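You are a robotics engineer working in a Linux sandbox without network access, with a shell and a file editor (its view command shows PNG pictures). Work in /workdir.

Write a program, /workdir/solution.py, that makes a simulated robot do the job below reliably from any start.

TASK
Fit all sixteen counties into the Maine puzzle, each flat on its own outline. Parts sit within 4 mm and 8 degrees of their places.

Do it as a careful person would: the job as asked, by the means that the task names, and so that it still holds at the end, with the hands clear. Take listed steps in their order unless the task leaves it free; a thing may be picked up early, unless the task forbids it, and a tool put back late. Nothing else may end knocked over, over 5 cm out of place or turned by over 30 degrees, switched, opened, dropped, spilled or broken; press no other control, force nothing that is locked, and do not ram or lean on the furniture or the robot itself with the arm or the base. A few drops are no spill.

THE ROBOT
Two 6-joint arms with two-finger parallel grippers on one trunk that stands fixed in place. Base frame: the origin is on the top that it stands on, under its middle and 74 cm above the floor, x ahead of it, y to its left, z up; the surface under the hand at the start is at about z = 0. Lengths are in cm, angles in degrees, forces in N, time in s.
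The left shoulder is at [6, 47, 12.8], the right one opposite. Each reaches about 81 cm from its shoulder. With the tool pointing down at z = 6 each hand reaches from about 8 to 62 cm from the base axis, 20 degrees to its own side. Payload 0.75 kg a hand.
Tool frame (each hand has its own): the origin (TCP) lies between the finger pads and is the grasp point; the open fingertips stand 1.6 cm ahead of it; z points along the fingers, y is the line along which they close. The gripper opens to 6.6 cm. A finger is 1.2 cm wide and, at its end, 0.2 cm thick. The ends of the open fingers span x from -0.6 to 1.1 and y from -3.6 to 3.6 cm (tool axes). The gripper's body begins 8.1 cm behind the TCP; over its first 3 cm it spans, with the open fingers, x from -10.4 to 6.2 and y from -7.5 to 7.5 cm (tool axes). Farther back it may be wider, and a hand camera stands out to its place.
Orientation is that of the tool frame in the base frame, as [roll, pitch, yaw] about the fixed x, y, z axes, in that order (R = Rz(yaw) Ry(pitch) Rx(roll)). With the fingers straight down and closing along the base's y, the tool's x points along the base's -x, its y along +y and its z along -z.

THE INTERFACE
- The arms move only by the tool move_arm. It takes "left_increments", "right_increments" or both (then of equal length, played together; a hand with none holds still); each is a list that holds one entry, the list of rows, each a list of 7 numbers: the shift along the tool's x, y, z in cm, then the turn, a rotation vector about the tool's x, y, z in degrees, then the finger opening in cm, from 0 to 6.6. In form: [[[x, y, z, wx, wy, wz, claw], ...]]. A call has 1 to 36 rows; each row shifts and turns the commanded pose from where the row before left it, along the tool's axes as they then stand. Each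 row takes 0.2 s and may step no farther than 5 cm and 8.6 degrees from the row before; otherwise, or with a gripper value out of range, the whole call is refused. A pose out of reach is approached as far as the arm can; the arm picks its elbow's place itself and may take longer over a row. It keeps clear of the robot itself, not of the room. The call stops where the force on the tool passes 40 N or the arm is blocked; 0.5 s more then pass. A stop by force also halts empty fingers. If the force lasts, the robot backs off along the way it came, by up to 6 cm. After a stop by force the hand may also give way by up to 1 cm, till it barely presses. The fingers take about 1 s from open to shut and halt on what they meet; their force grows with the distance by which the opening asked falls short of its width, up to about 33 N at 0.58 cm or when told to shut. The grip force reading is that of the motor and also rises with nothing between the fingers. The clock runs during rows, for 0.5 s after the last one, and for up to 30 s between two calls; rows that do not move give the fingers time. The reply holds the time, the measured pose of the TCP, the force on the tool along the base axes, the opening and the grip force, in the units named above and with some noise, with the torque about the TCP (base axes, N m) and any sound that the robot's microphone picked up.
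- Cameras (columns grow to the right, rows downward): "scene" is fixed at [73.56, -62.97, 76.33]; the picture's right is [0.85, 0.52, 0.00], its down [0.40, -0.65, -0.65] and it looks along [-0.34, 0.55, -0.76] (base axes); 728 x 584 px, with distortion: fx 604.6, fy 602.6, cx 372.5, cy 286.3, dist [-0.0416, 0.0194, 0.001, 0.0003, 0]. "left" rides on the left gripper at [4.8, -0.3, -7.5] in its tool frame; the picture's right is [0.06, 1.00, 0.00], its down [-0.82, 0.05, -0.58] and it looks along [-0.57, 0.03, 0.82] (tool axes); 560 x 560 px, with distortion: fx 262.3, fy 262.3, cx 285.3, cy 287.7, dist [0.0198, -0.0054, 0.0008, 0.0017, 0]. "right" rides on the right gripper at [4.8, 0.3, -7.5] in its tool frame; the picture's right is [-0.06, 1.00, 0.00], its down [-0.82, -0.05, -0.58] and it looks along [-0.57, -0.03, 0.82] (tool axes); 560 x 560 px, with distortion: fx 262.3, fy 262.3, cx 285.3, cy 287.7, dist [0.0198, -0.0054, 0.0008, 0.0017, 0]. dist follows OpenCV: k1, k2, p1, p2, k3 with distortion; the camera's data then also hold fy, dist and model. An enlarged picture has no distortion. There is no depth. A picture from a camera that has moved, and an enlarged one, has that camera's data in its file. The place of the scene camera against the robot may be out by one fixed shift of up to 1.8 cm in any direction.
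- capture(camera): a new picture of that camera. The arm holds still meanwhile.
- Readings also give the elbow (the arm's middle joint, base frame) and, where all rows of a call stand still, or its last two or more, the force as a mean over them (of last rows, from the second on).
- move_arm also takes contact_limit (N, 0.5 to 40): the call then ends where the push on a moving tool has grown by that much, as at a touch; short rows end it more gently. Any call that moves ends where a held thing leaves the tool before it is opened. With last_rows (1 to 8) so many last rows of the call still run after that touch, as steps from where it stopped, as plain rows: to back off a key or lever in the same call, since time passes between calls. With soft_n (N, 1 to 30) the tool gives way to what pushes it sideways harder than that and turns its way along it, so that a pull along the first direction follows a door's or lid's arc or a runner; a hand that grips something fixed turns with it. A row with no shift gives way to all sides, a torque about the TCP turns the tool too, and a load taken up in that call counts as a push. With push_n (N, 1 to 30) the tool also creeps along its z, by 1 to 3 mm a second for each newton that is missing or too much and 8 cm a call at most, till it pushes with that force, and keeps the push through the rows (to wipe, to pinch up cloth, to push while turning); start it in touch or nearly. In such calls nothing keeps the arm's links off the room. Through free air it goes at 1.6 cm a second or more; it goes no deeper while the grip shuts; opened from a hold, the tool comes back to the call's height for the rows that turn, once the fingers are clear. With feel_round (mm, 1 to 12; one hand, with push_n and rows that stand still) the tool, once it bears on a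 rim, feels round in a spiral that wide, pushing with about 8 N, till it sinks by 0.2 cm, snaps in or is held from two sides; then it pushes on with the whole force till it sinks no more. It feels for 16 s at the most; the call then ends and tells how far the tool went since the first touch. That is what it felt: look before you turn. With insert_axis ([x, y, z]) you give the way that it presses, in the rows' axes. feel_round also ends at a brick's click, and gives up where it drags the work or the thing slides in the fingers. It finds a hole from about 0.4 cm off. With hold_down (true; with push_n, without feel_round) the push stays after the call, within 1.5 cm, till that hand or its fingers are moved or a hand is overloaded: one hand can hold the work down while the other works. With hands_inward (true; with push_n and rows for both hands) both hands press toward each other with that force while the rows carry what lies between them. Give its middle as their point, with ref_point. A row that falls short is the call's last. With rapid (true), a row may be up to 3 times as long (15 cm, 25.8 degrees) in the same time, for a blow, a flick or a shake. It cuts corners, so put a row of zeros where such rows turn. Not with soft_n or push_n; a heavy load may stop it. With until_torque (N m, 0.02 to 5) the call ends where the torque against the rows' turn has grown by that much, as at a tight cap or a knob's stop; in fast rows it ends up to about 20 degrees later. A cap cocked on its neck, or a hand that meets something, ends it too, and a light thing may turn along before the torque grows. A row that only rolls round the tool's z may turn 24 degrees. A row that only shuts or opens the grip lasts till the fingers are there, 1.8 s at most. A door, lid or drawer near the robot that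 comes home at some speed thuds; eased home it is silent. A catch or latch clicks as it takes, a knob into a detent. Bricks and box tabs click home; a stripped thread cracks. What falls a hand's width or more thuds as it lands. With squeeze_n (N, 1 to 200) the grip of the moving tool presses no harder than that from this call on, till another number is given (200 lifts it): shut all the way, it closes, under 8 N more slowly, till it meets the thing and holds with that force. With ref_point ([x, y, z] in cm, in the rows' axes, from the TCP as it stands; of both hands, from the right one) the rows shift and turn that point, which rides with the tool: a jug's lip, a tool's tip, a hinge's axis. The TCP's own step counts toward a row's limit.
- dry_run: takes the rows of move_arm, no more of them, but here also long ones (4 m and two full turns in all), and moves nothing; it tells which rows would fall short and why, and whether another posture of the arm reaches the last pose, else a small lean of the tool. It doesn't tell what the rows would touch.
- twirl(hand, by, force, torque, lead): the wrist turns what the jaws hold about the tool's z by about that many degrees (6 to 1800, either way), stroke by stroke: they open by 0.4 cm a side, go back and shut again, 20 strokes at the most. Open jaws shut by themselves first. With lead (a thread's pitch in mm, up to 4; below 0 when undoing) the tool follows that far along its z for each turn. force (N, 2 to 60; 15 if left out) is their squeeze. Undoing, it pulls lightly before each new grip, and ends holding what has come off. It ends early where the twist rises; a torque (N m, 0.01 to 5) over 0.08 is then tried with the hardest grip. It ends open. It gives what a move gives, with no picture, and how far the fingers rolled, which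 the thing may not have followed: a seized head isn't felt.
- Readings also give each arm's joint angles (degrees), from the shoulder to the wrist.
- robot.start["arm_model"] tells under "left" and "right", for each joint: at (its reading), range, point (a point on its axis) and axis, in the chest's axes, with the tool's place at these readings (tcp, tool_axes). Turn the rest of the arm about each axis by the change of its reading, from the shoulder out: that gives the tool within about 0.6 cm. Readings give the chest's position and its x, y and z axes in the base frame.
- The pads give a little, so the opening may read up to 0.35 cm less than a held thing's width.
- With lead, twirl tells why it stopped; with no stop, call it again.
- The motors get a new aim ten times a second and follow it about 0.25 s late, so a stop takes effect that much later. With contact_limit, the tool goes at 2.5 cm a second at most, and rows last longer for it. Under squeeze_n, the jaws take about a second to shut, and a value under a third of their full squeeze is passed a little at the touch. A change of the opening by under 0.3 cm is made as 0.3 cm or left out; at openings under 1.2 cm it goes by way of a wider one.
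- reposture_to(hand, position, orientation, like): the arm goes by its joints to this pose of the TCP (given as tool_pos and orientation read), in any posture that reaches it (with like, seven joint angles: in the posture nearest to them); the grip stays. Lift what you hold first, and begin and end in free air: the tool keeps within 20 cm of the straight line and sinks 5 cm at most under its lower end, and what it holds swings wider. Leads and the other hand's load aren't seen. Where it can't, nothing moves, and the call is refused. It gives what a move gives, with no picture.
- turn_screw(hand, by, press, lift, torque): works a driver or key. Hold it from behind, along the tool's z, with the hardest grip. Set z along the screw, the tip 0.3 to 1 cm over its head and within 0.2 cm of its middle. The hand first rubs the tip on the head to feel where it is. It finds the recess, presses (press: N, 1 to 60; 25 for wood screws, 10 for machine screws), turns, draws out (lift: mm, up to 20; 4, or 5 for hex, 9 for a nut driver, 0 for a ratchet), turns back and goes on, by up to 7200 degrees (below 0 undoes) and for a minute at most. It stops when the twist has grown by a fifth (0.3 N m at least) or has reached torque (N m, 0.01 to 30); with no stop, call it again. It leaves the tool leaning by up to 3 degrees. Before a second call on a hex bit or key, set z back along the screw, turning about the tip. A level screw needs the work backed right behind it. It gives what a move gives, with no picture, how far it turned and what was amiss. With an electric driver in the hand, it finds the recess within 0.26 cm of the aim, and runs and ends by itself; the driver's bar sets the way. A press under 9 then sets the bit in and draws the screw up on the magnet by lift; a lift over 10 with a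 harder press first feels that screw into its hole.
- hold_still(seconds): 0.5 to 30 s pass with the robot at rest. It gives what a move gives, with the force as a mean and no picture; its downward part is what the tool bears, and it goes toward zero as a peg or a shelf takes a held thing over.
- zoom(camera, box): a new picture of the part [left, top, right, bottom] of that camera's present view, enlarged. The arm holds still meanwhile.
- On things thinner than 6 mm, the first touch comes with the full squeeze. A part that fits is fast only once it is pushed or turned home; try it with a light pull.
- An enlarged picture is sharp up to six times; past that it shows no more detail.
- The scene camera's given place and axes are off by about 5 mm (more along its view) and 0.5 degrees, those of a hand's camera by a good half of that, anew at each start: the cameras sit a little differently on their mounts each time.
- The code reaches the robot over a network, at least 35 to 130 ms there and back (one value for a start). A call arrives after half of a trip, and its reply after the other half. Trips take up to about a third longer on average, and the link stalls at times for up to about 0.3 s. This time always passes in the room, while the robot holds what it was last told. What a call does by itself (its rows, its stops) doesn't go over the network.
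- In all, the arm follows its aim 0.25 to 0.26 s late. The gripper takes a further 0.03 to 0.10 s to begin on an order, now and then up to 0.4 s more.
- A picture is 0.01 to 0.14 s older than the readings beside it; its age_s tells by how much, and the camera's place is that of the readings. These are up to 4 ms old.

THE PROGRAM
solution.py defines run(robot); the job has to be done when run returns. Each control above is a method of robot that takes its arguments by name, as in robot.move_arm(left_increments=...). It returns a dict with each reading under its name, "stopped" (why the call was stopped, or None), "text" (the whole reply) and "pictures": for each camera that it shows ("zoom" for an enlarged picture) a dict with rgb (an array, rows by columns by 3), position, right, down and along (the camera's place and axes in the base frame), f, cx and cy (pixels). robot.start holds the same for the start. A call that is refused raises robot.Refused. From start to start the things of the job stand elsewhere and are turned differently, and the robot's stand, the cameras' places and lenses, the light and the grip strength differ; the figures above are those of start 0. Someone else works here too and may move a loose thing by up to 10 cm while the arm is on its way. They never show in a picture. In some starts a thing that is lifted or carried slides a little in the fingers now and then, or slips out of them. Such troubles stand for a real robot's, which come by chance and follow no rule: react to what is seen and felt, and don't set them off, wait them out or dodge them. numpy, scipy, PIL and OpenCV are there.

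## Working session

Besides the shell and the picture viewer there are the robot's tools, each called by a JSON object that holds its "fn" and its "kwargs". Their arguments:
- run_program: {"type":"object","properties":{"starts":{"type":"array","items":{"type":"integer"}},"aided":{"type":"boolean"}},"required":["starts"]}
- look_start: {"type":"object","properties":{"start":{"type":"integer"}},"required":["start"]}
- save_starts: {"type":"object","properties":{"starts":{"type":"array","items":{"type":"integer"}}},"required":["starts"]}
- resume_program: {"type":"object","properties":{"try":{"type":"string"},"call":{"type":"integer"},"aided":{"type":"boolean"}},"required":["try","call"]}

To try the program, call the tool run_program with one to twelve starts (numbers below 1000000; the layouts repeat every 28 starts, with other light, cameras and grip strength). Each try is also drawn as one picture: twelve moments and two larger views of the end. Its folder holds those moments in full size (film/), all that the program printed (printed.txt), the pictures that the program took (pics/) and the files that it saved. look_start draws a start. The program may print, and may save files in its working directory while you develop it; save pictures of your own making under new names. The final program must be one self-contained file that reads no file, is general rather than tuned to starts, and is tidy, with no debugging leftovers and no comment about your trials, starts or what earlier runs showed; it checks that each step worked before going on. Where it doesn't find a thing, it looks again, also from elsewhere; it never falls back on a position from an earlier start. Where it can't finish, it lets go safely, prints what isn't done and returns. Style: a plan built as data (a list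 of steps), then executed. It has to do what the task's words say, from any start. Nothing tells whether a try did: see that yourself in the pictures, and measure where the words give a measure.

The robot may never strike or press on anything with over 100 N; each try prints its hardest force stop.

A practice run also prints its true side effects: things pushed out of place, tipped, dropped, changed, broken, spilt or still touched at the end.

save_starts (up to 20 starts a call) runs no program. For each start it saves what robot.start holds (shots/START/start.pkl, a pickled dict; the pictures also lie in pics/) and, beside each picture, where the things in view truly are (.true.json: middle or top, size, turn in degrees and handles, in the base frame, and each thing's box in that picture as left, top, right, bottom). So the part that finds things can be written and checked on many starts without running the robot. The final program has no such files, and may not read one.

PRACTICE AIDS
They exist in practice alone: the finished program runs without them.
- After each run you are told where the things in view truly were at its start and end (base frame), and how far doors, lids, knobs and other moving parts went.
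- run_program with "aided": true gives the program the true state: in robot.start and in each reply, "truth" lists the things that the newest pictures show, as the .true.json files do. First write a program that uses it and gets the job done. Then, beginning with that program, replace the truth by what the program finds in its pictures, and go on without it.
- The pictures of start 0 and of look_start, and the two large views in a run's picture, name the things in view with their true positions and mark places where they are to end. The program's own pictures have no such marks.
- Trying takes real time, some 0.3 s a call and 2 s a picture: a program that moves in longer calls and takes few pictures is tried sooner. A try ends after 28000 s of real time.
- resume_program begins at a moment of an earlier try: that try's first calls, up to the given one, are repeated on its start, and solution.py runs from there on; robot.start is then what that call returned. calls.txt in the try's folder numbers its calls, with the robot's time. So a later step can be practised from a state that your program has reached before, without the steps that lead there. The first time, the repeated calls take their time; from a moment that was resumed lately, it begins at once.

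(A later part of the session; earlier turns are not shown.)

View /workdir/view/a.png

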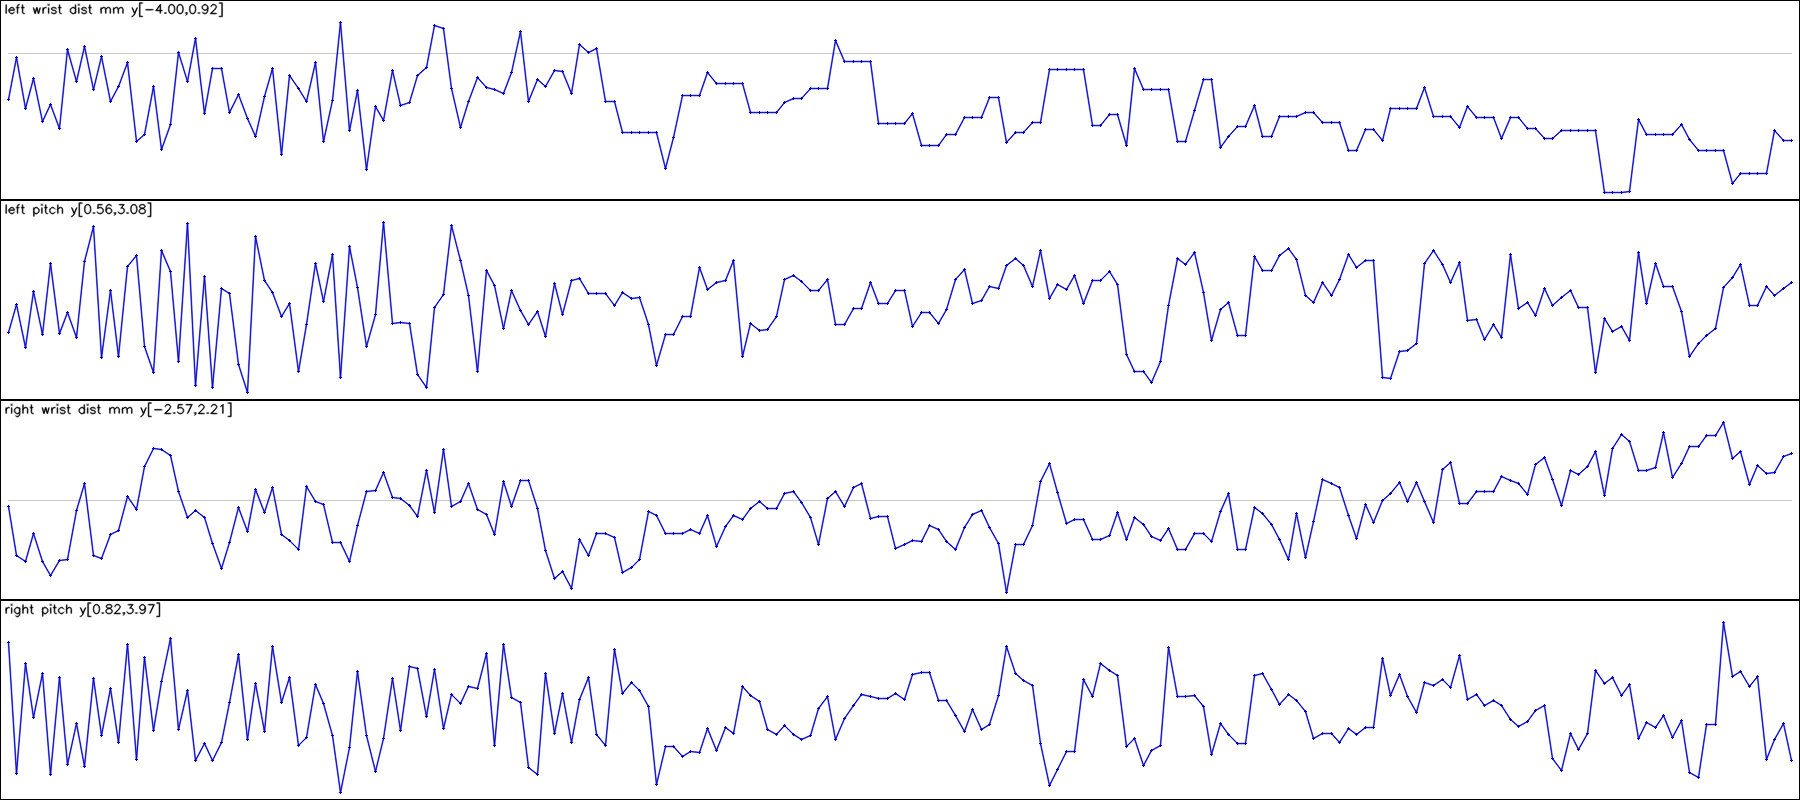

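```bash
cd /workdir && ls && cat src/p1_model.py
```

```text
G.npy
__pycache__
allv.pkl
ba.py
ba2.py
cols.pkl
dev.py
kin1.py
kin2.py
kin3.py
kin_006_start12_left.pkl
kin_006_start12_right.pkl
kin_006_start4_left.pkl
kin_006_start4_right.pkl
lag1.py
lib.py
model0.py
model1.py
pics
plot.py
rec.py
rect.py
runs
shots
snap.py
solution.py
src
start0
t1.py
t2.py
t3.py
t4.py
t5.py
t6.py
t7.py
t8.py
t9.py
tips.py
view
views.pkl
views2.pkl
views3.pkl
"""Fits the sixteen counties into the Maine puzzle.

All poses are 4x4 matrices in the puzzle's coordinates: the origin lies on the table under the middle of the
frame, x points to the map's east, y to its north, z up. Lengths are in cm, angles in degrees.
"""
import itertools

import cv2
import numpy as np
from scipy.ndimage import gaussian_filter1d
from scipy.optimize import least_squares
from scipy.spatial.transform import Rotation

# ---------------------------------------------------------------------------------------------- geometry

UP = np.array([0.0, 0.0, 1.0])


def rot(axis, degrees):
    c, s = np.cos(np.radians(degrees)), np.sin(np.radians(degrees))
    return np.array({"x": [[1, 0, 0], [0, c, -s], [0, s, c]],
                     "y": [[c, 0, s], [0, 1, 0], [-s, 0, c]],
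                     "z": [[c, -s, 0], [s, c, 0], [0, 0, 1]]}[axis], float)


def from_rotvec(vector):
    return cv2.Rodrigues(np.radians(np.asarray(vector, float)))[0]


def to_rotvec(matrix):
    return Rotation.from_matrix(matrix[:3, :3]).as_rotvec(degrees=True)


def pose(rotation=np.eye(3), position=(0, 0, 0)):
    result = np.eye(4)
    result[:3, :3], result[:3, 3] = rotation, position
    return result


def flat_pose(x, y, z, yaw):
    return pose(rot("z", yaw), (x, y, z))


def inverse(T):
    return pose(T[:3, :3].T, -T[:3, :3].T @ T[:3, 3])


def apply(T, points):
    return np.asarray(points, float) @ T[:3, :3].T + T[:3, 3]


def shifted(T, shift):
    return pose(T[:3, :3], T[:3, 3] + shift)


def lifted(T, height):
    return shifted(T, height * UP)


def stepped(T, step):
    """T turned by step[:3] and shifted by step[3:], both in its own axes."""
    return T @ pose(from_rotvec(step[:3]), step[3:])


def step_between(A, B):
    change = inverse(A) @ B
    return np.r_[to_rotvec(change), change[:3, 3]]


def yaw_of(T):
    return np.degrees(np.arctan2(T[1, 0] - T[0, 1], T[0, 0] + T[1, 1]))


def tilt_of(T):
    return np.degrees(np.arccos(np.clip(T[2, 2], -1, 1)))


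def wrapped(angle):
    return (angle + 180) % 360 - 180


def unit(vectors):
    return vectors / (np.linalg.norm(vectors, axis=-1, keepdims=True) + 1e-12)


def at_height(points, z):
    return np.c_[points, np.full(len(points), z, float)]


def outward_normals(polygon):
    along = unit(np.roll(polygon, -1, 0) - polygon)
    return np.c_[along[:, 1], -along[:, 0]]


def grown(polygon, margin):
    after = outward_normals(polygon)
    before = np.roll(after, 1, 0)
    return polygon + margin * (after + before) / (1 + (after * before).sum(1))[:, None]


def area_and_centroid(polygon):
    following = np.roll(polygon, -1, 0)
    cross = polygon[:, 0] * following[:, 1] - polygon[:, 1] * following[:, 0]
    return cross.sum() / 2, ((polygon + following) * cross[:, None]).sum(0) / (3 * cross.sum())


def counterclockwise(polygon):
    return polygon if area_and_centroid(polygon)[0] > 0 else polygon[::-1]


def signed_distance(polygon, points):
    """Distance of each point from the polygon's outline, negative inside."""
    side = np.roll(polygon, -1, 0) - polygon
    offset = points[..., None, :2] - polygon
    share = np.clip((offset * side).sum(-1) / (side ** 2).sum(-1), 0, 1)
    distance = np.linalg.norm(offset - share[..., None] * side, axis=-1).min(-1)
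    straddles = (offset[..., 1] < 0) != (offset[..., 1] < side[:, 1])
    to_the_left = offset[..., 0] < offset[..., 1] * side[:, 0] / (side[:, 1] + 1e-12)
    return np.where((straddles & to_the_left).sum(-1) % 2 == 1, -distance, distance)


def sample_segments(starts, ends, spacing, margin):
    """Points along the segments, and the direction of the segment at each."""
    points, directions = [], []
    for start, end in zip(starts, ends):
        length = np.linalg.norm(end - start)
        count = max(1, int(round((length - 2 * margin) / spacing)))
        places = margin + (np.arange(count) + 0.5) / count * (length - 2 * margin)
        points.append(start + places[:, None] * unit(end - start))
        directions.append(np.tile(unit(end - start), (count, 1)))
    return np.vstack(points), np.vstack(directions)


def sample_outline(polygon, spacing, margin):
    return sample_segments(polygon, np.roll(polygon, -1, 0), spacing, margin)


# -------------------------------------------------------------------------------------------- the puzzle

MAT_TOP, FLOOR, FRAME_TOP = 0.6, 1.35, 1.9
MAT_HALF = np.array([44.0, 16.75])
THICKNESS, KNOB_TOP, KNOB_RADIUS = 0.72, 2.6, 0.55

# Corners of the map: the first 31 run round the state, the others lie where counties meet.
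CORNERS = 0.095 * np.array([
    [-13, -4, -3, 5, 39, 65, 66, 84, 83, 98, 111, 85, 61, 39, 21, 17, 20, -1, -26, -51, -71, -91, -108, -108,
     -111, -95, -87, -76, -69, -57, -54, -39, 7, 7, 30, 31, 55, 61, 45, 35, 17, -13, -16, 11, 5, -31, -39, -19,
     -53, -61, -73, -89, -78, -57, -49, -28, -21, -6, -81, -55, -91, 57],
    [161, 159, 147, 140, 153, 132, 33, 25, 3, -4, -27, -49, -61, -73, -57, -69, -95, -107, -119, -123, -135,
     -161, -135, -104, 4, 5, 25, 37, 61, 89, 105, 93, 93, 79, 79, 19, 25, 5, -1, -29, -39, -33, -11, -3, 35,
     -13, 39, -39, -39, -1, 4, -35, -53, -53, -85, -85, -67, -71, -85, -97, -109, -21]]).T
COUNTIES = {
    "Aroostook": ("pink", [30, 0, 1, 2, 3, 4, 5, 6, 36, 35, 34, 33, 32, 31, 29]),
    "Piscataquis": ("teal", [31, 32, 33, 44, 43, 42, 45, 46]),
    "Somerset": ("red", [29, 31, 46, 45, 42, 41, 47, 48, 49, 50, 26, 27, 28]),
    "Penobscot": ("yellow", [33, 34, 35, 36, 37, 38, 39, 40, 41, 42, 43, 44]),
    "Washington": ("orange", [36, 6, 7, 8, 9, 10, 11, 12, 61, 38, 37]),
    "Hancock": ("green", [38, 61, 12, 13, 14, 40, 39]),
    "Waldo": ("pink", [41, 40, 14, 15, 57, 56, 47]),
    "Knox": ("purple", [57, 15, 16, 17]),
    "Lincoln": ("orange", [56, 57, 17, 18, 55]),
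    "Sagadahoc": ("green", [54, 55, 18, 19, 59]),
    "Kennebec": ("yellow", [48, 47, 56, 55, 54, 53]),
    "Androscoggin": ("orange", [52, 53, 54, 59, 58]),
    "Cumberland": ("pink", [58, 59, 19, 20, 60]),
    "York": ("yellow", [23, 60, 20, 21, 22]),
    "Oxford": ("green", [24, 25, 51, 52, 58, 60, 23]),
    "Franklin": ("purple", [25, 26, 50, 49, 48, 53, 52, 51]),
}
RIM = grown(counterclockwise(CORNERS[:31]), 0.06)
FRAME = np.array([[-12.5, -16.5], [12.5, -16.5], [12.5, 16.5], [-12.5, 16.5]])
BORDERS = np.array(sorted({tuple(sorted(pair)) for _, ring in COUNTIES.values()
                           for pair in zip(ring, ring[1:] + ring[:1]) if max(pair) > 30}))


class Piece:
    """A county. Its own origin lies on its underside, below the knob."""

    def __init__(self, name):
        self.name = name
        self.colour, ring = COUNTIES[name]
        outline = grown(counterclockwise(CORNERS[ring]), -0.045)
        self.area, knob = area_and_centroid(outline)
        self.outline = outline - knob
        self.radius = np.linalg.norm(self.outline, axis=1).max()
        self.home = flat_pose(*knob, FLOOR, 0)
        self.pose = None
        self.seated = False

    def footprint(self, T=None):
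        return apply(self.pose if T is None else T, at_height(self.outline, 0))[:, :2]
```

```bash
cd /workdir && cat src/p2_vision.py
```

```text
# ------------------------------------------------------------------------------------------------ vision

# Lowest hue, highest hue and least saturation of each paint.
PAINTS = {"pink": (-42, 12, 0.13), "red": (-9, 13, 0.40), "orange": (12, 33, 0.42), "yellow": (38, 66, 0.38),
          "green": (90, 158, 0.20), "teal": (155, 188, 0.28), "purple": (245, 315, 0.15), "blue": (175, 225, 0.10)}


def ramp(value, width):
    return np.clip(value / width + 0.5, 0, 1)


def paint_likeness(rgb, colour, least_saturation=0.0):
    """How surely each pixel shows that paint, in light or in shade, from 0 to 1."""
    low, high, pale = PAINTS[colour]
    hsv = cv2.cvtColor(np.float32(rgb).reshape(-1, 1, 3), cv2.COLOR_RGB2HSV).reshape(np.shape(rgb))
    hue_margin = (high - low) / 2 - np.abs(wrapped(hsv[..., 0] - (high + low) / 2))
    return (ramp(hue_margin, 4) * ramp(hsv[..., 1] - max(pale, least_saturation), 0.06)
            * ramp(hsv[..., 2] - (90 if colour == "blue" else 25), 20))


def shade_likeness(rgb, shade):
    """How much each pixel is like that one colour; brightness counts less than tint."""
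    ratio = np.log((rgb + 20) / (shade + 20))
    brightness = ratio.mean(-1)
    tint = np.linalg.norm(ratio - brightness[..., None], axis=-1)
    return 1 / (1 + (brightness / 0.25) ** 2 + (tint / 0.12) ** 2)


class View:
    """An undistorted picture and the pose of its camera (x right, y down, z along the view)."""

    def __init__(self, picture, camera_pose, gains):
        self.image = np.float32(picture["rgb"]) * np.float32(gains)
        self.focal, self.centre = picture["f"], np.array([picture["cx"], picture["cy"]])
        self.pose = camera_pose
        self.size = np.array(self.image.shape[1::-1])
        self.hidden = np.zeros(self.image.shape[:2], np.uint8)

    @property
    def eye(self):
        return self.pose[:3, 3]

    def project(self, points):
        local = (points - self.eye) @ self.pose[:3, :3]
        return self.focal * local[..., :2] / np.maximum(local[..., 2:], 0.5) + self.centre

    def scale(self, point):
        """Pixels to a centimetre at that point."""
        return self.focal / max((point - self.eye) @ self.pose[:3, 2], 5.0)

    def colours(self, pixels):
        return cv2.remap(self.image, np.float32(pixels), None, cv2.INTER_LINEAR, borderMode=cv2.BORDER_REPLICATE)

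    def shows(self, pixels):
        return cv2.remap(self.hidden, np.float32(pixels), None, cv2.INTER_NEAREST, borderValue=1) == 0

    def typical_colour(self, points, colour=None):
        """The median colour at the points in view; with a colour, at those that show this paint."""
        pixels = self.project(points)[None]
        found = self.colours(pixels)[self.shows(pixels)]
        if colour and len(found):
            found = found[paint_likeness(found, colour) > 0.5]
        return np.median(found, 0) if len(found) >= 5 else None

    def hide(self, solids):
        """Marks what these convex solids cover."""
        for corners in solids:
            corners = corners[(corners - self.eye) @ self.pose[:3, 2] > 0.5]
            if len(corners) > 2:
                hull = cv2.convexHull(np.int32(np.round(self.project(corners))))
                cv2.fillConvexPoly(self.hidden, hull, 1)


def grid_points(low, high, pitch, z):
    x, y = np.meshgrid(np.arange(low[0], high[0], pitch), np.arange(low[1], high[1], pitch))
    return np.dstack([x, y, np.full_like(x, z, float)])


def knob_solid(T, margin=0.08):
    ring = np.array([rot("z", angle)[:2, 0] for angle in range(0, 360, 45)]) * (KNOB_RADIUS + margin)
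    return apply(T, np.vstack([at_height(ring, THICKNESS), at_height(ring, KNOB_TOP + margin)]))


def match_edges(view, T, points, directions, reach, likeness):
    """Seeks each edge point of the thing at T within reach of where the picture should show it.

    The thing lies to the left of the directions, and likeness tells its colour from what is beside it; without
    a likeness the edge is a printed line. Returns the points that were found, their pixels and the edge's
    normals there, and how many points were in view.
    """
    world = apply(T, points)
    pixels = view.project(world)
    if len(points) == 0 or not view.shows(pixels[None]).any():
        return np.zeros((0, 3)), np.zeros((0, 2)), np.zeros((0, 2)), 0
    seen = view.shows(pixels[None])[0]
    points, directions, world, pixels = points[seen], directions[seen], world[seen], pixels[seen]
    along = unit(view.project(world + 0.01 * directions @ T[:3, :3].T) - pixels)
    normals = np.c_[-along[:, 1], along[:, 0]]
    span = max(2.5, reach * view.scale(np.median(world, 0)))
    pitch = max(0.5, span / 14)
    count = int(span / pitch) + 7
    offsets = np.arange(-count, count + 1) * pitch
    scan = pixels[:, None] + offsets[:, None] * normals[:, None]
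    profile = np.mean([view.colours(scan + side * along[:, None]) for side in (-1.5, 0, 1.5)], 0)
    inner, outer = np.roll(profile, 5, 1), np.roll(profile, -5, 1)
    if likeness:
        sharpness = np.linalg.norm(gaussian_filter1d(profile, 1.5, axis=1, order=1), axis=2)
        inside = likeness(inner)
        contrast = np.clip(inside - likeness(outer), 0, 1) * (inside > 0.35)
        score = np.minimum(sharpness / 6, 1 + sharpness / 60) * contrast
    else:
        brightness = profile[..., :2].mean(2)
        sharpness = gaussian_filter1d(brightness, 2.0, axis=1, order=2) / (brightness.max(1, keepdims=True) + 10)
        on_wood = np.minimum(inner[..., 0] - inner[..., 2], outer[..., 0] - outer[..., 2]) > 8
        score = sharpness * 60 * on_wood
    peak = (sharpness >= np.roll(sharpness, 1, 1)) & (sharpness > np.roll(sharpness, -1, 1))
    open_view = view.shows(scan)
    open_view &= np.roll(open_view, 4, 1) & np.roll(open_view, -4, 1)
    score = score * (peak & open_view & (np.abs(offsets) <= span)) / (1 + 0.5 * (offsets / span) ** 2)
    best = np.clip(score.argmax(1), 1, len(offsets) - 2)
    row = np.arange(len(best))
    before, at, after = (sharpness[row, best + k] for k in (-1, 0, 1))
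    offset = offsets[best] + 0.5 * pitch * np.clip((before - after) / (before - 2 * at + after - 1e-9), -1, 1)
    found = score[row, best] > 0.15
    return points[found], (pixels + offset[:, None] * normals)[found], normals[found], int(open_view[:, count].sum())


class Fit:
    """Moves a pose until the edges of a thing lie on those in the pictures.

    The spread (three angles, three lengths) tells how far the pose may stray from the guess, about and along the
    axes of the pivot, which is given in the thing's own coordinates. share is the part of the edges in view that
    were met, count their number.
    """

    def __init__(self, edges, views, guess, spread, reaches, pivot=np.eye(4)):
        start = moving = guess @ pivot
        back = inverse(pivot)
        prior = np.diag(1 / np.square(spread))
        for reach in reaches:
            matches = [(view, *found) for view in views for found in edges(view, moving @ back, reach)]
            tolerance = max(0.015, reach / 5)
            for _ in range(3):
                slopes, misses, pixel = self.linearise(matches, moving, back)
                spreads = np.maximum(tolerance, 0.4 * pixel)
                weights = 0.2 / (spreads ** 2 + misses ** 2)
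                self.information = slopes.T @ (slopes * weights[:, None])
                pull = slopes.T @ (weights * misses) + prior @ step_between(start, moving)
                moving = stepped(moving, -np.linalg.solve(self.information + prior, pull))
        self.pose = moving @ back
        self.count = int((np.abs(misses) < np.maximum(0.045, 1.2 * pixel)).sum())
        self.share = self.count / max(1, sum(match[-1] for match in matches))
        self.doubt = np.sqrt(np.diag(np.linalg.inv(self.information + prior)))

    @staticmethod
    def linearise(matches, moving, back):
        """Each edge point's miss in cm, its slopes against a step of the pose, and the size of a pixel there."""
        slopes, misses, pixel = [np.zeros((0, 6))], [np.zeros(0)], [np.zeros(0)]
        for view, points, pixels, normals, _ in matches:
            points = apply(back, points)
            relative = inverse(view.pose) @ moving
            seen = apply(relative, points)
            depth = np.maximum(seen[:, 2], 0.5)
            ray = seen[:, :2] / depth[:, None]
            gradient = np.c_[normals, -(normals * ray).sum(1)] @ relative[:3, :3]
            slopes.append(np.c_[np.radians(np.cross(points, gradient)), gradient])
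            misses.append(((ray - (pixels - view.centre) / view.focal) * normals).sum(1) * depth)
            pixel.append(depth / view.focal)
        return np.vstack(slopes), np.concatenate(misses), np.concatenate(pixel)


def raised(samples, z):
    return at_height(samples[0], z), at_height(samples[1], 0)


FRAME_EDGES = [np.vstack(pair) for pair in zip(raised(sample_outline(RIM[::-1], 0.3, 0.15), FRAME_TOP),
                                               raised(sample_outline(FRAME, 0.6, 0.3), FRAME_TOP))]
PRINTED_LINES = raised(sample_segments(CORNERS[BORDERS[:, 0]], CORNERS[BORDERS[:, 1]], 0.3, 0.15), FLOOR)
BOARD = grid_points(-MAT_HALF + 2, MAT_HALF - 2, 1.0, 0).reshape(-1, 3)
BLUE_SPOTS = BOARD[(signed_distance(FRAME, BOARD) < -0.7) & (signed_distance(RIM, BOARD) > 0.7)] + FRAME_TOP * UP
MAT_SPOTS = BOARD[signed_distance(FRAME, BOARD) > 3] + MAT_TOP * UP


def frame_edges(view, T, reach):
    shade = view.typical_colour(apply(T, BLUE_SPOTS), "blue")
    if shade is None:
        return []
    if reach > 0.2:
        return [match_edges(view, T, *FRAME_EDGES, reach, lambda rgb: paint_likeness(rgb, "blue"))]
    return [match_edges(view, T, *FRAME_EDGES, reach, lambda rgb: shade_likeness(rgb, shade)),
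            match_edges(view, T, *PRINTED_LINES, reach, None)]


def locate_camera(view, spread, reaches):
    """Corrects the view's pose by the frame that it shows."""
    fit = Fit(frame_edges, [view], np.eye(4), spread, reaches, pivot=view.pose)
    fit.pose = inverse(fit.pose) @ view.pose
    return fit


def spot_frame(view, low, high):
    """The frame's rough pose within that rectangle, by its pattern of blue and wood on grey, and a score."""
    pitch, half = 0.5, 23
    pixels = view.project(grid_points(np.subtract(low, half), np.add(high, half), pitch, FRAME_TOP))
    level = np.log(view.colours(pixels) + 20)
    features = np.dstack([level[..., 2] - level[..., 0], 0.5 * level[..., 1]])
    cells = grid_points((-half, -half), (half + 0.1, half + 0.1), pitch, 0)
    pattern = np.zeros(cells.shape[:2] + (2,), np.float32)
    pattern[signed_distance(FRAME, cells) < 0] = 0.25, 0.25
    pattern[signed_distance(RIM, cells) < 0] = -0.3, 0.25
    counted = np.float32((np.abs(cells[..., 0]) < 16) & (np.abs(cells[..., 1]) < 16.5))
    best = -1.0, None
    for yaw in range(0, 360, 3):
        turn = cv2.getRotationMatrix2D((half / pitch, half / pitch), -yaw, 1)
        template, mask = (cv2.warpAffine(layer, turn, counted.shape, flags=cv2.INTER_NEAREST)
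                          for layer in (pattern, counted))
        scores = np.nan_to_num(cv2.matchTemplate(features, template, cv2.TM_CCOEFF_NORMED, mask=mask), posinf=0)
        _, score, _, place = cv2.minMaxLoc(scores)
        if score > best[0]:
            best = score, flat_pose(*(np.add(low, pitch * np.array(place))), 0, yaw)
    return best[1], best[0]


def piece_edges(piece, neighbours=()):
    """The edge finder for a piece; the frame and the neighbours may hide the lower edge of its sides."""
    samples = sample_outline(piece.outline, 0.12, 0.1)
    (tops, directions), (bottoms, _) = raised(samples, THICKNESS), raised(samples, 0)
    outward = np.cross(directions, UP)
    inner = np.vstack([tops - depth * outward for depth in (0.2, 0.5)])

    def edges(view, T, reach):
        shade = view.typical_colour(apply(T, inner), piece.colour)
        if shade is None:
            return []
        sight = unit(apply(inverse(T), view.eye) - bottoms)
        rise = sight / np.maximum(sight[:, 2:], 0.2)
        paths = bottoms + 0.003 * outward + np.array([0.1, 0.35, 0.7, 1.0])[:, None, None] * THICKNESS * rise
        covered = ((sight * outward).sum(1) < 0.02) | (signed_distance(piece.outline, paths) < 0).any(0)
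        paths = apply(T, paths)
        covered |= ((paths[..., 2] < FRAME_TOP - 0.1) & (signed_distance(FRAME, paths) < 0)
                    & (signed_distance(RIM, paths) > -0.1)).any(0)
        for other in neighbours:
            local = apply(inverse(other.pose), paths)
            covered |= ((local[..., 2] < THICKNESS) & (signed_distance(other.outline, local) < 0.1)).any(0)
        hidden = view.hidden.copy()
        view.hide([knob_solid(T, 0.08 + reach / 3)])
        least = 0.75 * (1 - shade.min() / shade.max())

        def painted(rgb):
            return paint_likeness(rgb, piece.colour, least)

        found = [match_edges(view, T, bottoms[~covered], directions[~covered], reach, painted)]
        if reach > 0.15:
            found.append(match_edges(view, T, tops[covered], directions[covered], reach, painted))
        else:
            found.append(match_edges(view, T, tops, directions, reach, lambda rgb: shade_likeness(rgb, shade)))
        view.hidden = hidden
        return found

    return edges


def spot_piece(view, piece, low, high, pitch, count):
    """The likeliest poses of the piece in that rectangle, by the shape of the patches of its colour."""
    cells = grid_points(low, high, pitch, MAT_TOP + THICKNESS)
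    pixels = view.project(cells)
    shown = view.shows(pixels)
    painted = paint_likeness(view.colours(pixels), piece.colour) * shown
    evidence = np.float32((2 * painted - 1) * shown)
    patches = cv2.morphologyEx(np.uint8(painted > 0.5), cv2.MORPH_OPEN, np.ones((2, 2)))
    _, _, boxes, middles = cv2.connectedComponentsWithStats(patches)
    half = int((piece.radius + 1.5) / pitch)
    found = []
    for (left, top, width, height, area), middle in zip(boxes[1:], middles[1:]):
        if area * pitch ** 2 < 0.25 * piece.area:
            continue
        sight = view.eye - cells[int(middle[1]), int(middle[0])]
        slant = sight[:2] / max(sight[2], 1.0)
        window = np.pad(evidence, half)[top:top + height + 2 * half, left:left + width + 2 * half]
        for yaw in range(0, 360, 5):
            outline = piece.outline @ rot("z", yaw)[:2, :2].T
            body = np.zeros((2 * half + 1, 2 * half + 1), np.uint8)
            for depth in np.linspace(0, THICKNESS, 4):
                cv2.fillPoly(body, [np.int32(16 * ((outline + depth * slant) / pitch + half))], 1, shift=4)
            ring = cv2.dilate(body, np.ones((3, 3)), iterations=max(2, int(0.3 / pitch))) - body
            band = body - cv2.erode(body, np.ones((3, 3)), iterations=max(2, int(0.4 / pitch)))
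            template = np.float32(0.5 * (body / body.sum() + band / band.sum()) - ring / ring.sum())
            knob_end = np.int32(half - slant * (KNOB_TOP - THICKNESS) / pitch)
            cv2.line(template, (half, half), tuple(map(int, knob_end)), 0, max(1, int(2 * KNOB_RADIUS / pitch)))
            scores = cv2.matchTemplate(window, template, cv2.TM_CCORR) / np.abs(template).sum()
            _, score, _, (column, row) = cv2.minMaxLoc(scores)
            found.append((score, flat_pose(*cells[top + row, left + column, :2], MAT_TOP, yaw)))
    distinct = []
    for score, T in sorted(found, key=lambda item: -item[0]):
        if score > 0.3 and len(distinct) < count and all(
                np.linalg.norm(T[:2, 3] - other[:2, 3]) > 2 or abs(wrapped(yaw_of(T) - yaw_of(other))) > 25
                for other in distinct):
            distinct.append(T)
    return distinct


def recognise(view, piece, around):
    """The best fit of the piece to a patch near that point, or None."""
    margin = piece.radius + 2.5
    fits = [Fit(piece_edges(piece), [view], guess, (5, 5, 10, 1, 1, 0.3), (0.5, 0.3, 0.2, 0.12, 0.08))
            for guess in spot_piece(view, piece, around[:2] - margin, around[:2] + margin, 0.1, 4)]
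    return max(fits, key=lambda fit: fit.share * (fit.count > 25), default=None)
```

```bash
cd /workdir && cat src/p3_arm.py src/p4_setup.py lib.py rec.py solution.py
```

```text
# -------------------------------------------------------------------------------------------------- arms

UPPER_ARM, FOREARM, HAND = 30.59, 30.0, 20.0
ELBOW_KINK = 11.31
WRIST_TO_TOOL = rot("y", 90)
POINTING_DOWN = rot("y", 180)
JOINT_LOW = np.array([-165, -98, ELBOW_KINK + 9, -160, 8, -166])
JOINT_HIGH = np.array([165, 66, 172, 160, 121, 166])
JOINT_JITTER = np.array([0.08, 0.10, 0.10, 0.05, 0.05, 0.08])
# How far off the model may be: joint zeros, the arm's foot (turn, shift), the camera on its mount (turn, shift).
MODEL_SPREAD = np.array([4.0] * 6 + [1.0] * 3 + [1.5] * 3 + [0.4] * 3 + [0.3] * 3)
WIDE_OPEN = 6.6


def box(x, y, z):
    return np.array(list(itertools.product(x, y, z)), float)


def finger_solids(opening):
    solids = []
    for side in (-1, 1):
        inner = side * opening / 2
        solids.append(np.vstack([box((-0.55, 0.75), (inner, inner + side * 0.25), [1.75]),
                                 box((-2.3, 2.3), (inner, inner + side * 2.7), [-4.5]),
                                 box((-2.3, 2.3), (inner, inner + side * 2.7), [-8.0])]))
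    return solids


BODY_SOLIDS = [box((-2.4, 2.4), (-7.5, 7.5), (-7.6, -11)), box((-4, 4), (-4.5, 4.5), (-8, -20)),
               np.vstack([box([4.0], (-1.3, 1.3), (-6.9, -10)), box([5.7], (-1.3, 1.3), [-6.8]),
                          box([6.9], (-1.3, 1.3), (-8.5, -10))]),
               np.vstack([box([-2], (-3, 3), (-9, -15)), box([-10.4], (-3, 3), (-10.5, -15)), box([-7], (-3, 3), [-8.1])])]


def picture_pose(picture):
    u, _, v = np.linalg.svd(np.array([picture["right"], picture["down"], picture["along"]]).T)
    return pose(u @ v, picture["position"])


class Camera:
    """Takes undistorted pictures of the whole view or of a part of it."""

    def __init__(self, robot, name):
        self.robot, self.name = robot, name
        picture = robot.start["pictures"][name]
        self.focal, self.centre = picture["f"], np.array([picture["cx"], picture["cy"]])
        self.size = np.array(picture["rgb"].shape[1::-1])
        self.gains = np.ones(3)
        self.pose = picture_pose(picture)

    def pixels(self, points):
        local = apply(inverse(self.pose), points)
        return self.focal * local[..., :2] / np.maximum(local[..., 2:], 0.5) + self.centre

    def look(self, points=None, most=6.0):
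        """A view of everything, or one enlarged up to most times that holds the points."""
        middle, half = self.size / 2, self.size / 2
        if points is not None:
            pixels = np.clip(self.pixels(points), 0, self.size)
            half = half * np.clip((1.1 * np.ptp(pixels, axis=0) / self.size).max(), 1 / most, 1)
            middle = np.clip((pixels.min(0) + pixels.max(0)) / 2, half, self.size - half)
        corners = [int(round(value)) for value in (*(middle - half), *(middle + half))]
        return View(self.robot.zoom(camera=self.name, box=corners)["pictures"]["zoom"], self.pose, self.gains)

    def balance(self, view, T=np.eye(4)):
        """Sets the colour gains so that the mat, which lies at T, comes out grey."""
        grey = view.typical_colour(apply(T, MAT_SPOTS))
        if grey is not None:
            change = np.clip(grey[1] * np.array([0.98, 1.0, 1.01]) / grey, 0.5, 2.0)
            view.image *= np.float32(change)
            self.gains = self.gains * change


class Arm:
    """One arm: its kinematic model, corrected by what its camera sees, and moves that allow for friction."""

    def __init__(self, robot, hand):
        self.robot, self.hand = robot, hand
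        self.side = 1 if hand == "right" else -1
        self.shoulder = np.array([6.0, -47.0 * self.side, 12.8])
        self.camera = Camera(robot, hand)
        self.mount = inverse(self.read_pose(robot.start)) @ self.camera.pose
        self.base = np.eye(4)
        self.errors = np.zeros(18)
        self.sightings = []
        self.order = WIDE_OPEN
        self.take(robot.start)
        self.aim = self.joints.copy()
        self.bias = np.zeros(6)

    # The model.

    def read_pose(self, reply):
        angles = reply[self.hand + "_orientation"]
        return pose(Rotation.from_euler("xyz", angles, degrees=True).as_matrix(), reply[self.hand + "_tool_pos"])

    def take(self, reply):
        self.joints = self.solve(self.read_pose(reply), nearest=True)
        self.width = reply[self.hand + "_width"]
        self.update_camera()

    def update_camera(self):
        self.camera.pose = self.camera_at(self.joints, self.errors)

    def links(self, q):
        """The elbow, the wrist and the tool's pose in the robot's frame, by the uncorrected model."""
        waist = rot("z", self.side * q[0])
        forearm = waist @ rot("y", q[1] + q[2] - 90)
        elbow = self.shoulder + UPPER_ARM * (waist @ rot("y", q[1] + ELBOW_KINK - 90))[:, 0]
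        wrist = elbow + FOREARM * forearm[:, 0]
        axes = forearm @ rot("x", self.side * q[3]) @ rot("y", q[4]) @ rot("x", self.side * q[5]) @ WRIST_TO_TOOL
        return elbow, wrist, pose(axes, wrist + HAND * axes[:, 2])

    def solve(self, T, nearest=False):
        wrist = T[:3, 3] - HAND * T[:3, 2] - self.shoulder
        span = np.linalg.norm(wrist)
        if not 2 < span < UPPER_ARM + FOREARM and not nearest:
            return None
        waist, rise = np.degrees([np.arctan2(wrist[1], wrist[0]), np.arcsin(wrist[2] / span)])
        upper, lower = (np.degrees(np.arccos(min(1.0, (a * a + span * span - b * b) / (2 * a * span))))
                        for a, b in ((UPPER_ARM, FOREARM), (FOREARM, UPPER_ARM)))
        m = (rot("z", waist) @ rot("y", lower - rise)).T @ T[:3, :3] @ WRIST_TO_TOOL.T
        twist, bend, roll = np.degrees([np.arctan2(m[1, 0], -m[2, 0]), np.arccos(np.clip(m[0, 0], -1, 1)),
                                        np.arctan2(m[0, 1], m[0, 2])])
        return np.array([self.side * waist, 90 - ELBOW_KINK - rise - upper, ELBOW_KINK + upper + lower,
                         self.side * twist, bend, self.side * roll])

    def footing(self, errors):
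        return stepped(self.base @ pose(position=self.shoulder), errors[6:12]) @ pose(position=-self.shoulder)

    def camera_at(self, q, errors):
        return stepped(self.footing(errors) @ self.links(q + errors[:6])[2] @ self.mount, errors[12:])

    def tool_at(self, q):
        return self.footing(self.errors) @ self.links(q + self.errors[:6])[2]

    @property
    def tool(self):
        return self.tool_at(self.joints)

    @property
    def root(self):
        return apply(self.footing(self.errors), self.shoulder)

    def joints_for(self, T, slack=0.0):
        """The joint readings at which the tool truly stands at T, or None if it cannot."""
        q = self.solve(inverse(self.footing(self.errors)) @ T)
        if q is not None:
            q = q - self.errors[:6]
            if np.all(q > JOINT_LOW - slack) and np.all(q < JOINT_HIGH + slack):
                return q
        return None

    def leaning(self, position, lean, roll, aside=0.0):
        """A tool pose that points away from the shoulder by lean and is rolled about its own axis."""
        outward = np.asarray(position) - self.root
        heading = np.degrees(np.arctan2(outward[1], outward[0])) + aside
        return pose(rot("z", heading) @ rot("y", -lean) @ POINTING_DOWN @ rot("z", roll), position)

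    def solids(self, margin=0.15):
        """Convex solids that hold the gripper and the arm."""
        elbow, wrist, _ = self.links(self.joints + self.errors[:6])
        foot = self.shoulder * [1, 1, 0]
        chain = apply(self.footing(self.errors), [foot, self.shoulder, elbow, wrist])
        pad = box((-1, 1), (-1, 1), (-1, 1))
        parts = [apply(self.tool, (solid[:, None] + margin * pad).reshape(-1, 3))
                 for solid in finger_solids(self.width) + BODY_SOLIDS]
        return parts + [np.vstack([a + 4.5 * pad, b + 4.5 * pad]) for a, b in zip(chain, chain[1:])]

    def learn(self, fit):
        """Adds a camera pose that was found on the frame, and fits the model to all of them."""
        spread = np.linalg.inv(fit.information + 1e-3 * np.eye(6)) + np.diag([0.03 ** 2] * 3 + [0.012 ** 2] * 3)
        self.sightings.append((self.joints.copy(), fit.pose, np.linalg.cholesky(np.linalg.inv(spread)).T))

        def misses(errors):
            return np.concatenate([weight @ step_between(seen, self.camera_at(q, errors))
                                   for q, seen, weight in self.sightings] + [errors / MODEL_SPREAD])

        self.errors = least_squares(misses, self.errors, x_scale=MODEL_SPREAD).x
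        self.update_camera()

    # Moves.

    def load(self, q):
        """How far out the weight hangs from the shoulder and from the elbow, in arm's lengths."""
        elbow, wrist, tool = self.links(q)
        weight = 0.35 * elbow + 0.65 * (wrist + 6 * tool[:3, 2])
        outward = rot("z", self.side * q[0])[:, 0]
        return (weight - self.shoulder) @ outward / 50, (weight - elbow) @ outward / 25

    def sag(self, q):
        shoulder, elbow = self.load(q)
        return np.array([0, -0.6 * shoulder, -0.3 * elbow, 0, 0, 0])

    def friction(self, q):
        return np.array([0.27, 0.25 + 0.7 * max(self.load(q)[0], 0.2), 0.42, 0.15, 0.12, 0.33])

    def send(self, aims, stride=3.5):
        """Takes the commanded joints through these values; returns why the arm stopped short, or None."""
        rows, before, last = [], self.links(self.aim)[2], self.aim
        for aim in aims:
            for count in itertools.count(1):
                poses = [before] + [self.links(q)[2] for q in np.linspace(last, aim, count + 1)[1:]]
                steps = np.array([step_between(a, b) for a, b in zip(poses, poses[1:])])
                if (np.linalg.norm(steps[:, :3], axis=1).max() < 8.0
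                        and np.linalg.norm(steps[:, 3:], axis=1).max() < stride):
                    break
            rows += [[*map(float, step[3:]), *map(float, step[:3]), self.order] for step in steps]
            before, last = poses[-1], aim
        rows.append([0.0] * 6 + [self.order])
        for first in range(0, len(rows), 36):
            reply = self.robot.move_arm(**{self.hand + "_increments": [rows[first:first + 36]]})
            self.take(reply)
            if reply["stopped"]:
                self.aim = self.joints.copy()
                return reply["stopped"]
        self.aim = last
        return None

    def drive(self, path, stride=3.5):
        """Takes the joints through these readings, leading each by its friction; one that stays is left slack."""
        start, aims, before = self.joints, [], self.joints
        for q in path:
            aims.append(q + self.sag(q) + self.bias + self.friction(q) * np.sign(q - before))
            before = q
        stopped = self.send(aims, stride)
        if not stopped:
            lead, band = self.aim - self.joints - self.sag(self.joints), self.friction(self.joints)
            way = np.sign(path[-1] - (path[-2] if len(path) > 1 else start))
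            sliding = (way * (self.joints - start) > 0.1) | (np.abs(self.joints - start) > 2)
            self.bias = np.where(sliding, lead - way * band, np.clip(self.bias, lead - band, lead + band))
        return stopped

    def reposture(self, q):
        """Goes to these joint readings by an absolute order, after which the commanded pose is known."""
        T = self.links(q)[2]
        angles = Rotation.from_matrix(T[:3, :3]).as_euler("xyz", degrees=True)
        self.take(self.robot.reposture_to(hand=self.hand, position=T[:3, 3].tolist(), orientation=angles.tolist(),
                                          like=np.insert(q, 2, 0).tolist()))
        self.aim, self.bias = q, np.zeros(6)

    def nudge(self, target, tolerance, held=np.eye(4)):
        """One step of what the tool holds toward the target, by the joints that bring it nearest.

        Each joint that has to move adds some jitter, so those that are not needed stay put.
        """
        now = self.tool @ held
        wanted = step_between(now, target) / tolerance
        slopes = np.array([step_between(now, self.tool_at(self.joints + 0.01 * row) @ held) / 0.01
                           for row in np.eye(6)]).T / np.array(tolerance)[:, None]
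        options = []
        for chosen in itertools.product((False, True), repeat=6):
            used = slopes * chosen
            change = np.linalg.solve(used.T @ used + 0.05 * np.eye(6), used.T @ wanted) * chosen
            cost = np.sum((used @ change - wanted) ** 2) + np.sum((used * JOINT_JITTER) ** 2) * 0.5
            options.append((cost if any(chosen) else np.inf, tuple(change)))
        return self.drive([self.joints + min(options)[1]])

    def settle(self, target, tolerance, held=np.eye(4), tries=8):
        """Nudges until each part of the error lies within the tolerance; tells whether it does."""
        for attempt in range(tries + 1):
            if np.all(np.abs(step_between(self.tool @ held, target)) < tolerance):
                return True
            if attempt == tries or self.nudge(target, tolerance, held):
                return False

    def grip(self, opening):
        self.order = opening
        self.send([])


# ----------------------------------------------------------------------------------------------- the job

PARKED = np.array([62.0, -35.0, 125.0, 0.0, 75.0, 0.0])
# Where a hand looks at the frame from: place (x toward its own side), lean, roll, heading of the lean.
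FRAME_VIEWS = [((2, 10, 15), 15, 0, 0), ((6, 6, 10), 20, 80, 25), ((-4, 9, 9), 25, 160, 0), ((2, -3, 9), 35, 150, -20),
               ((8, 0, 8), 5, -80, 0), ((3, 4, 8), 30, -155, 35), ((-3, 14, 7), 5, -30, 0), ((20, 6, 16), 15, 20, 0)]


class Job:
    def __init__(self, robot):
        self.robot = robot
        self.scene = Camera(robot, "scene")
        self.arms = [Arm(robot, "right"), Arm(robot, "left")]
        self.pieces = {name: Piece(name) for name in COUNTIES}

    def look(self, camera, points=None, most=6.0):
        view = camera.look(points, most)
        for arm in self.arms:
            view.hide(arm.solids()[:2] if camera is arm.camera else arm.solids(0.2))
        return view

    def park(self):
        for arm in self.arms:
            arm.reposture(PARKED)
        return True

    def find_frame(self):
        view = self.look(self.scene)
        frame, score = spot_frame(view, (20, -25), (65, 25))
        self.scene.balance(view, frame)
        self.scene.pose = inverse(frame) @ self.scene.pose
        for arm in self.arms:
            arm.base = inverse(frame)
            arm.update_camera()
        view = self.look(self.scene, at_height(1.15 * FRAME, FRAME_TOP))
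        fit = locate_camera(view, [2] * 6, (1.5, 0.8, 0.4, 0.2, 0.12, 0.1))
        self.scene.pose = fit.pose
        quarters = [self.look(self.scene, at_height(FRAME / 2 + corner / 2, FRAME_TOP)) for corner in FRAME]
        fit = Fit(frame_edges, quarters, np.eye(4), [2] * 6, (0.15, 0.1, 0.07), pivot=self.scene.pose)
        self.scene.pose = inverse(fit.pose) @ self.scene.pose
        return fit.share > 0.7

    def calibrate(self, arm):
        for (x, y, z), lean, roll, aside in FRAME_VIEWS:
            q = next((q for more in range(0, 40, 5) for q in
                      [arm.joints_for(arm.leaning((-arm.side * x, y, z), lean + more, arm.side * roll, arm.side * aside))]
                      if q is not None), None)
            if q is None:
                continue
            arm.drive([q], 4.5)
            view = self.look(arm.camera)
            if not arm.sightings:
                arm.camera.balance(view)
            rough = len(arm.sightings) < 3
            fit = locate_camera(view, [4] * 3 + [2] * 3, (3, 2.2, 1.5, 1, 0.6, 0.35, 0.2, 0.12, 0.1)[0 if rough else 2:])
            print(arm.hand, fit.count, round(fit.share, 2), step_between(view.pose, fit.pose).round(2), arm.camera.gains.round(2))
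            if fit.share > 0.7 and fit.count > 150:
                arm.learn(fit)
        arm.drive([PARKED], 4.5)
        return len(arm.sightings) >= 5
import pickle,json,time,glob,os
for _f in sorted(glob.glob('/workdir/src/p[0-9]_*.py')): exec(compile(open(_f).read(),_f,'exec'))
np.set_printoptions(suppress=True,precision=3,linewidth=220)
def picpose(p):
    R=np.array([p['right'],p['down'],p['along']]).T; u,_,v=np.linalg.svd(R); return pose(u@v,p['position'])
def truth_frame(T):
    f=T['puzzle frame']; return flat_pose(*f['centre'][:2],0,f['yaw'])
def truth_piece(T,p):
    t=T[p.name.lower()+' piece']; mid=(p.outline.max(0)+p.outline.min(0))/2
    R=rot('z',t['yaw']); return inverse(truth_frame(T))@pose(R,np.array(t['centre'][:2]+[t['foot_top_z'][0]])-R@np.r_[mid,0])
def draw_piece(im,v,p,T,col=(255,255,255),k=1):
    for z in (0,THICKNESS):
        cv2.polylines(im,[np.int32(16*(k*(v.project(apply(T,at_height(p.outline,z)))+.5)-.5))],True,col,1,cv2.LINE_AA,4)
    cv2.polylines(im,[cv2.convexHull(np.int32(16*(k*(v.project(knob_solid(T,0))+.5)-.5)))],True,col,1,cv2.LINE_AA,4)
def bgr(v): return np.ascontiguousarray(np.uint8(np.clip(v.image,0,255))[...,::-1])
def sheet(ims,n,path='/workdir/view/a.png',w=400):
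    ims=[cv2.resize(i,(w,w*ims[0].shape[0]//ims[0].shape[1]),interpolation=cv2.INTER_AREA) for i in ims]; ims+=[ims[0]*0]*(-len(ims)%n)
    cv2.imwrite(path,np.vstack([np.hstack(ims[i:i+n]) for i in range(0,len(ims),n)]))
"""Development recorder: logs replies and pictures."""
import pickle, numpy as np, cv2, os
class Rec:
    def __init__(s, robot):
        s._r = robot; s.start = robot.start; s.Refused = robot.Refused; s.n = 0; s.clock = 0; s.last = None
    def __getattr__(s, name):
        f = getattr(s._r, name)
        def call(**k):
            rep = f(**k); s.n += 1; s.last = rep
            if 'clock' in rep: s.clock = rep['clock']
            if rep.get('stopped'): print(f'[{s.n}] STOP', name, rep['stopped'])
            return rep
        return call
import sys; sys.path.insert(0,'/workdir')
from lib import *
from rec import Rec
def run(robot):
    r=Rec(robot); job=Job(r); LOG=[]; rng=np.random.default_rng(1)
    job.park()
    for a,(p,lean,roll) in ((job.arms[1],((40,12,14),10,20)),(job.arms[0],((58,-3,14),35,160))):
        h=a.hand; q0=a.solve(a.leaning(p,lean,roll)); a.drive([q0]); q0=q0+a.sag(q0)
        for mode in ('all','one','slow'):
            for k in range(70):
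                d=rng.uniform(-1,1,6)*[.8,1.6,1.0,.8,.8,.9]
                if mode!='all': d=np.where(np.arange(6)==(k%5),d,np.clip(q-q0,-1,1)*.5+.5*(a.aim-q0) if 0 else a.aim-q0)
                path=np.linspace(a.aim,q0+d,7 if mode=='slow' else 2)[1:]
                a.send(list(path)); rep=r.last; q=np.delete(rep[h+'_joint angles'],2)
                LOG.append((h,mode,a.aim-q0,q-q0,a.joints-q0,a.read_pose(rep),q0))
        a.drive([PARKED])
    pickle.dump(LOG,open('log.pkl','wb'))
```

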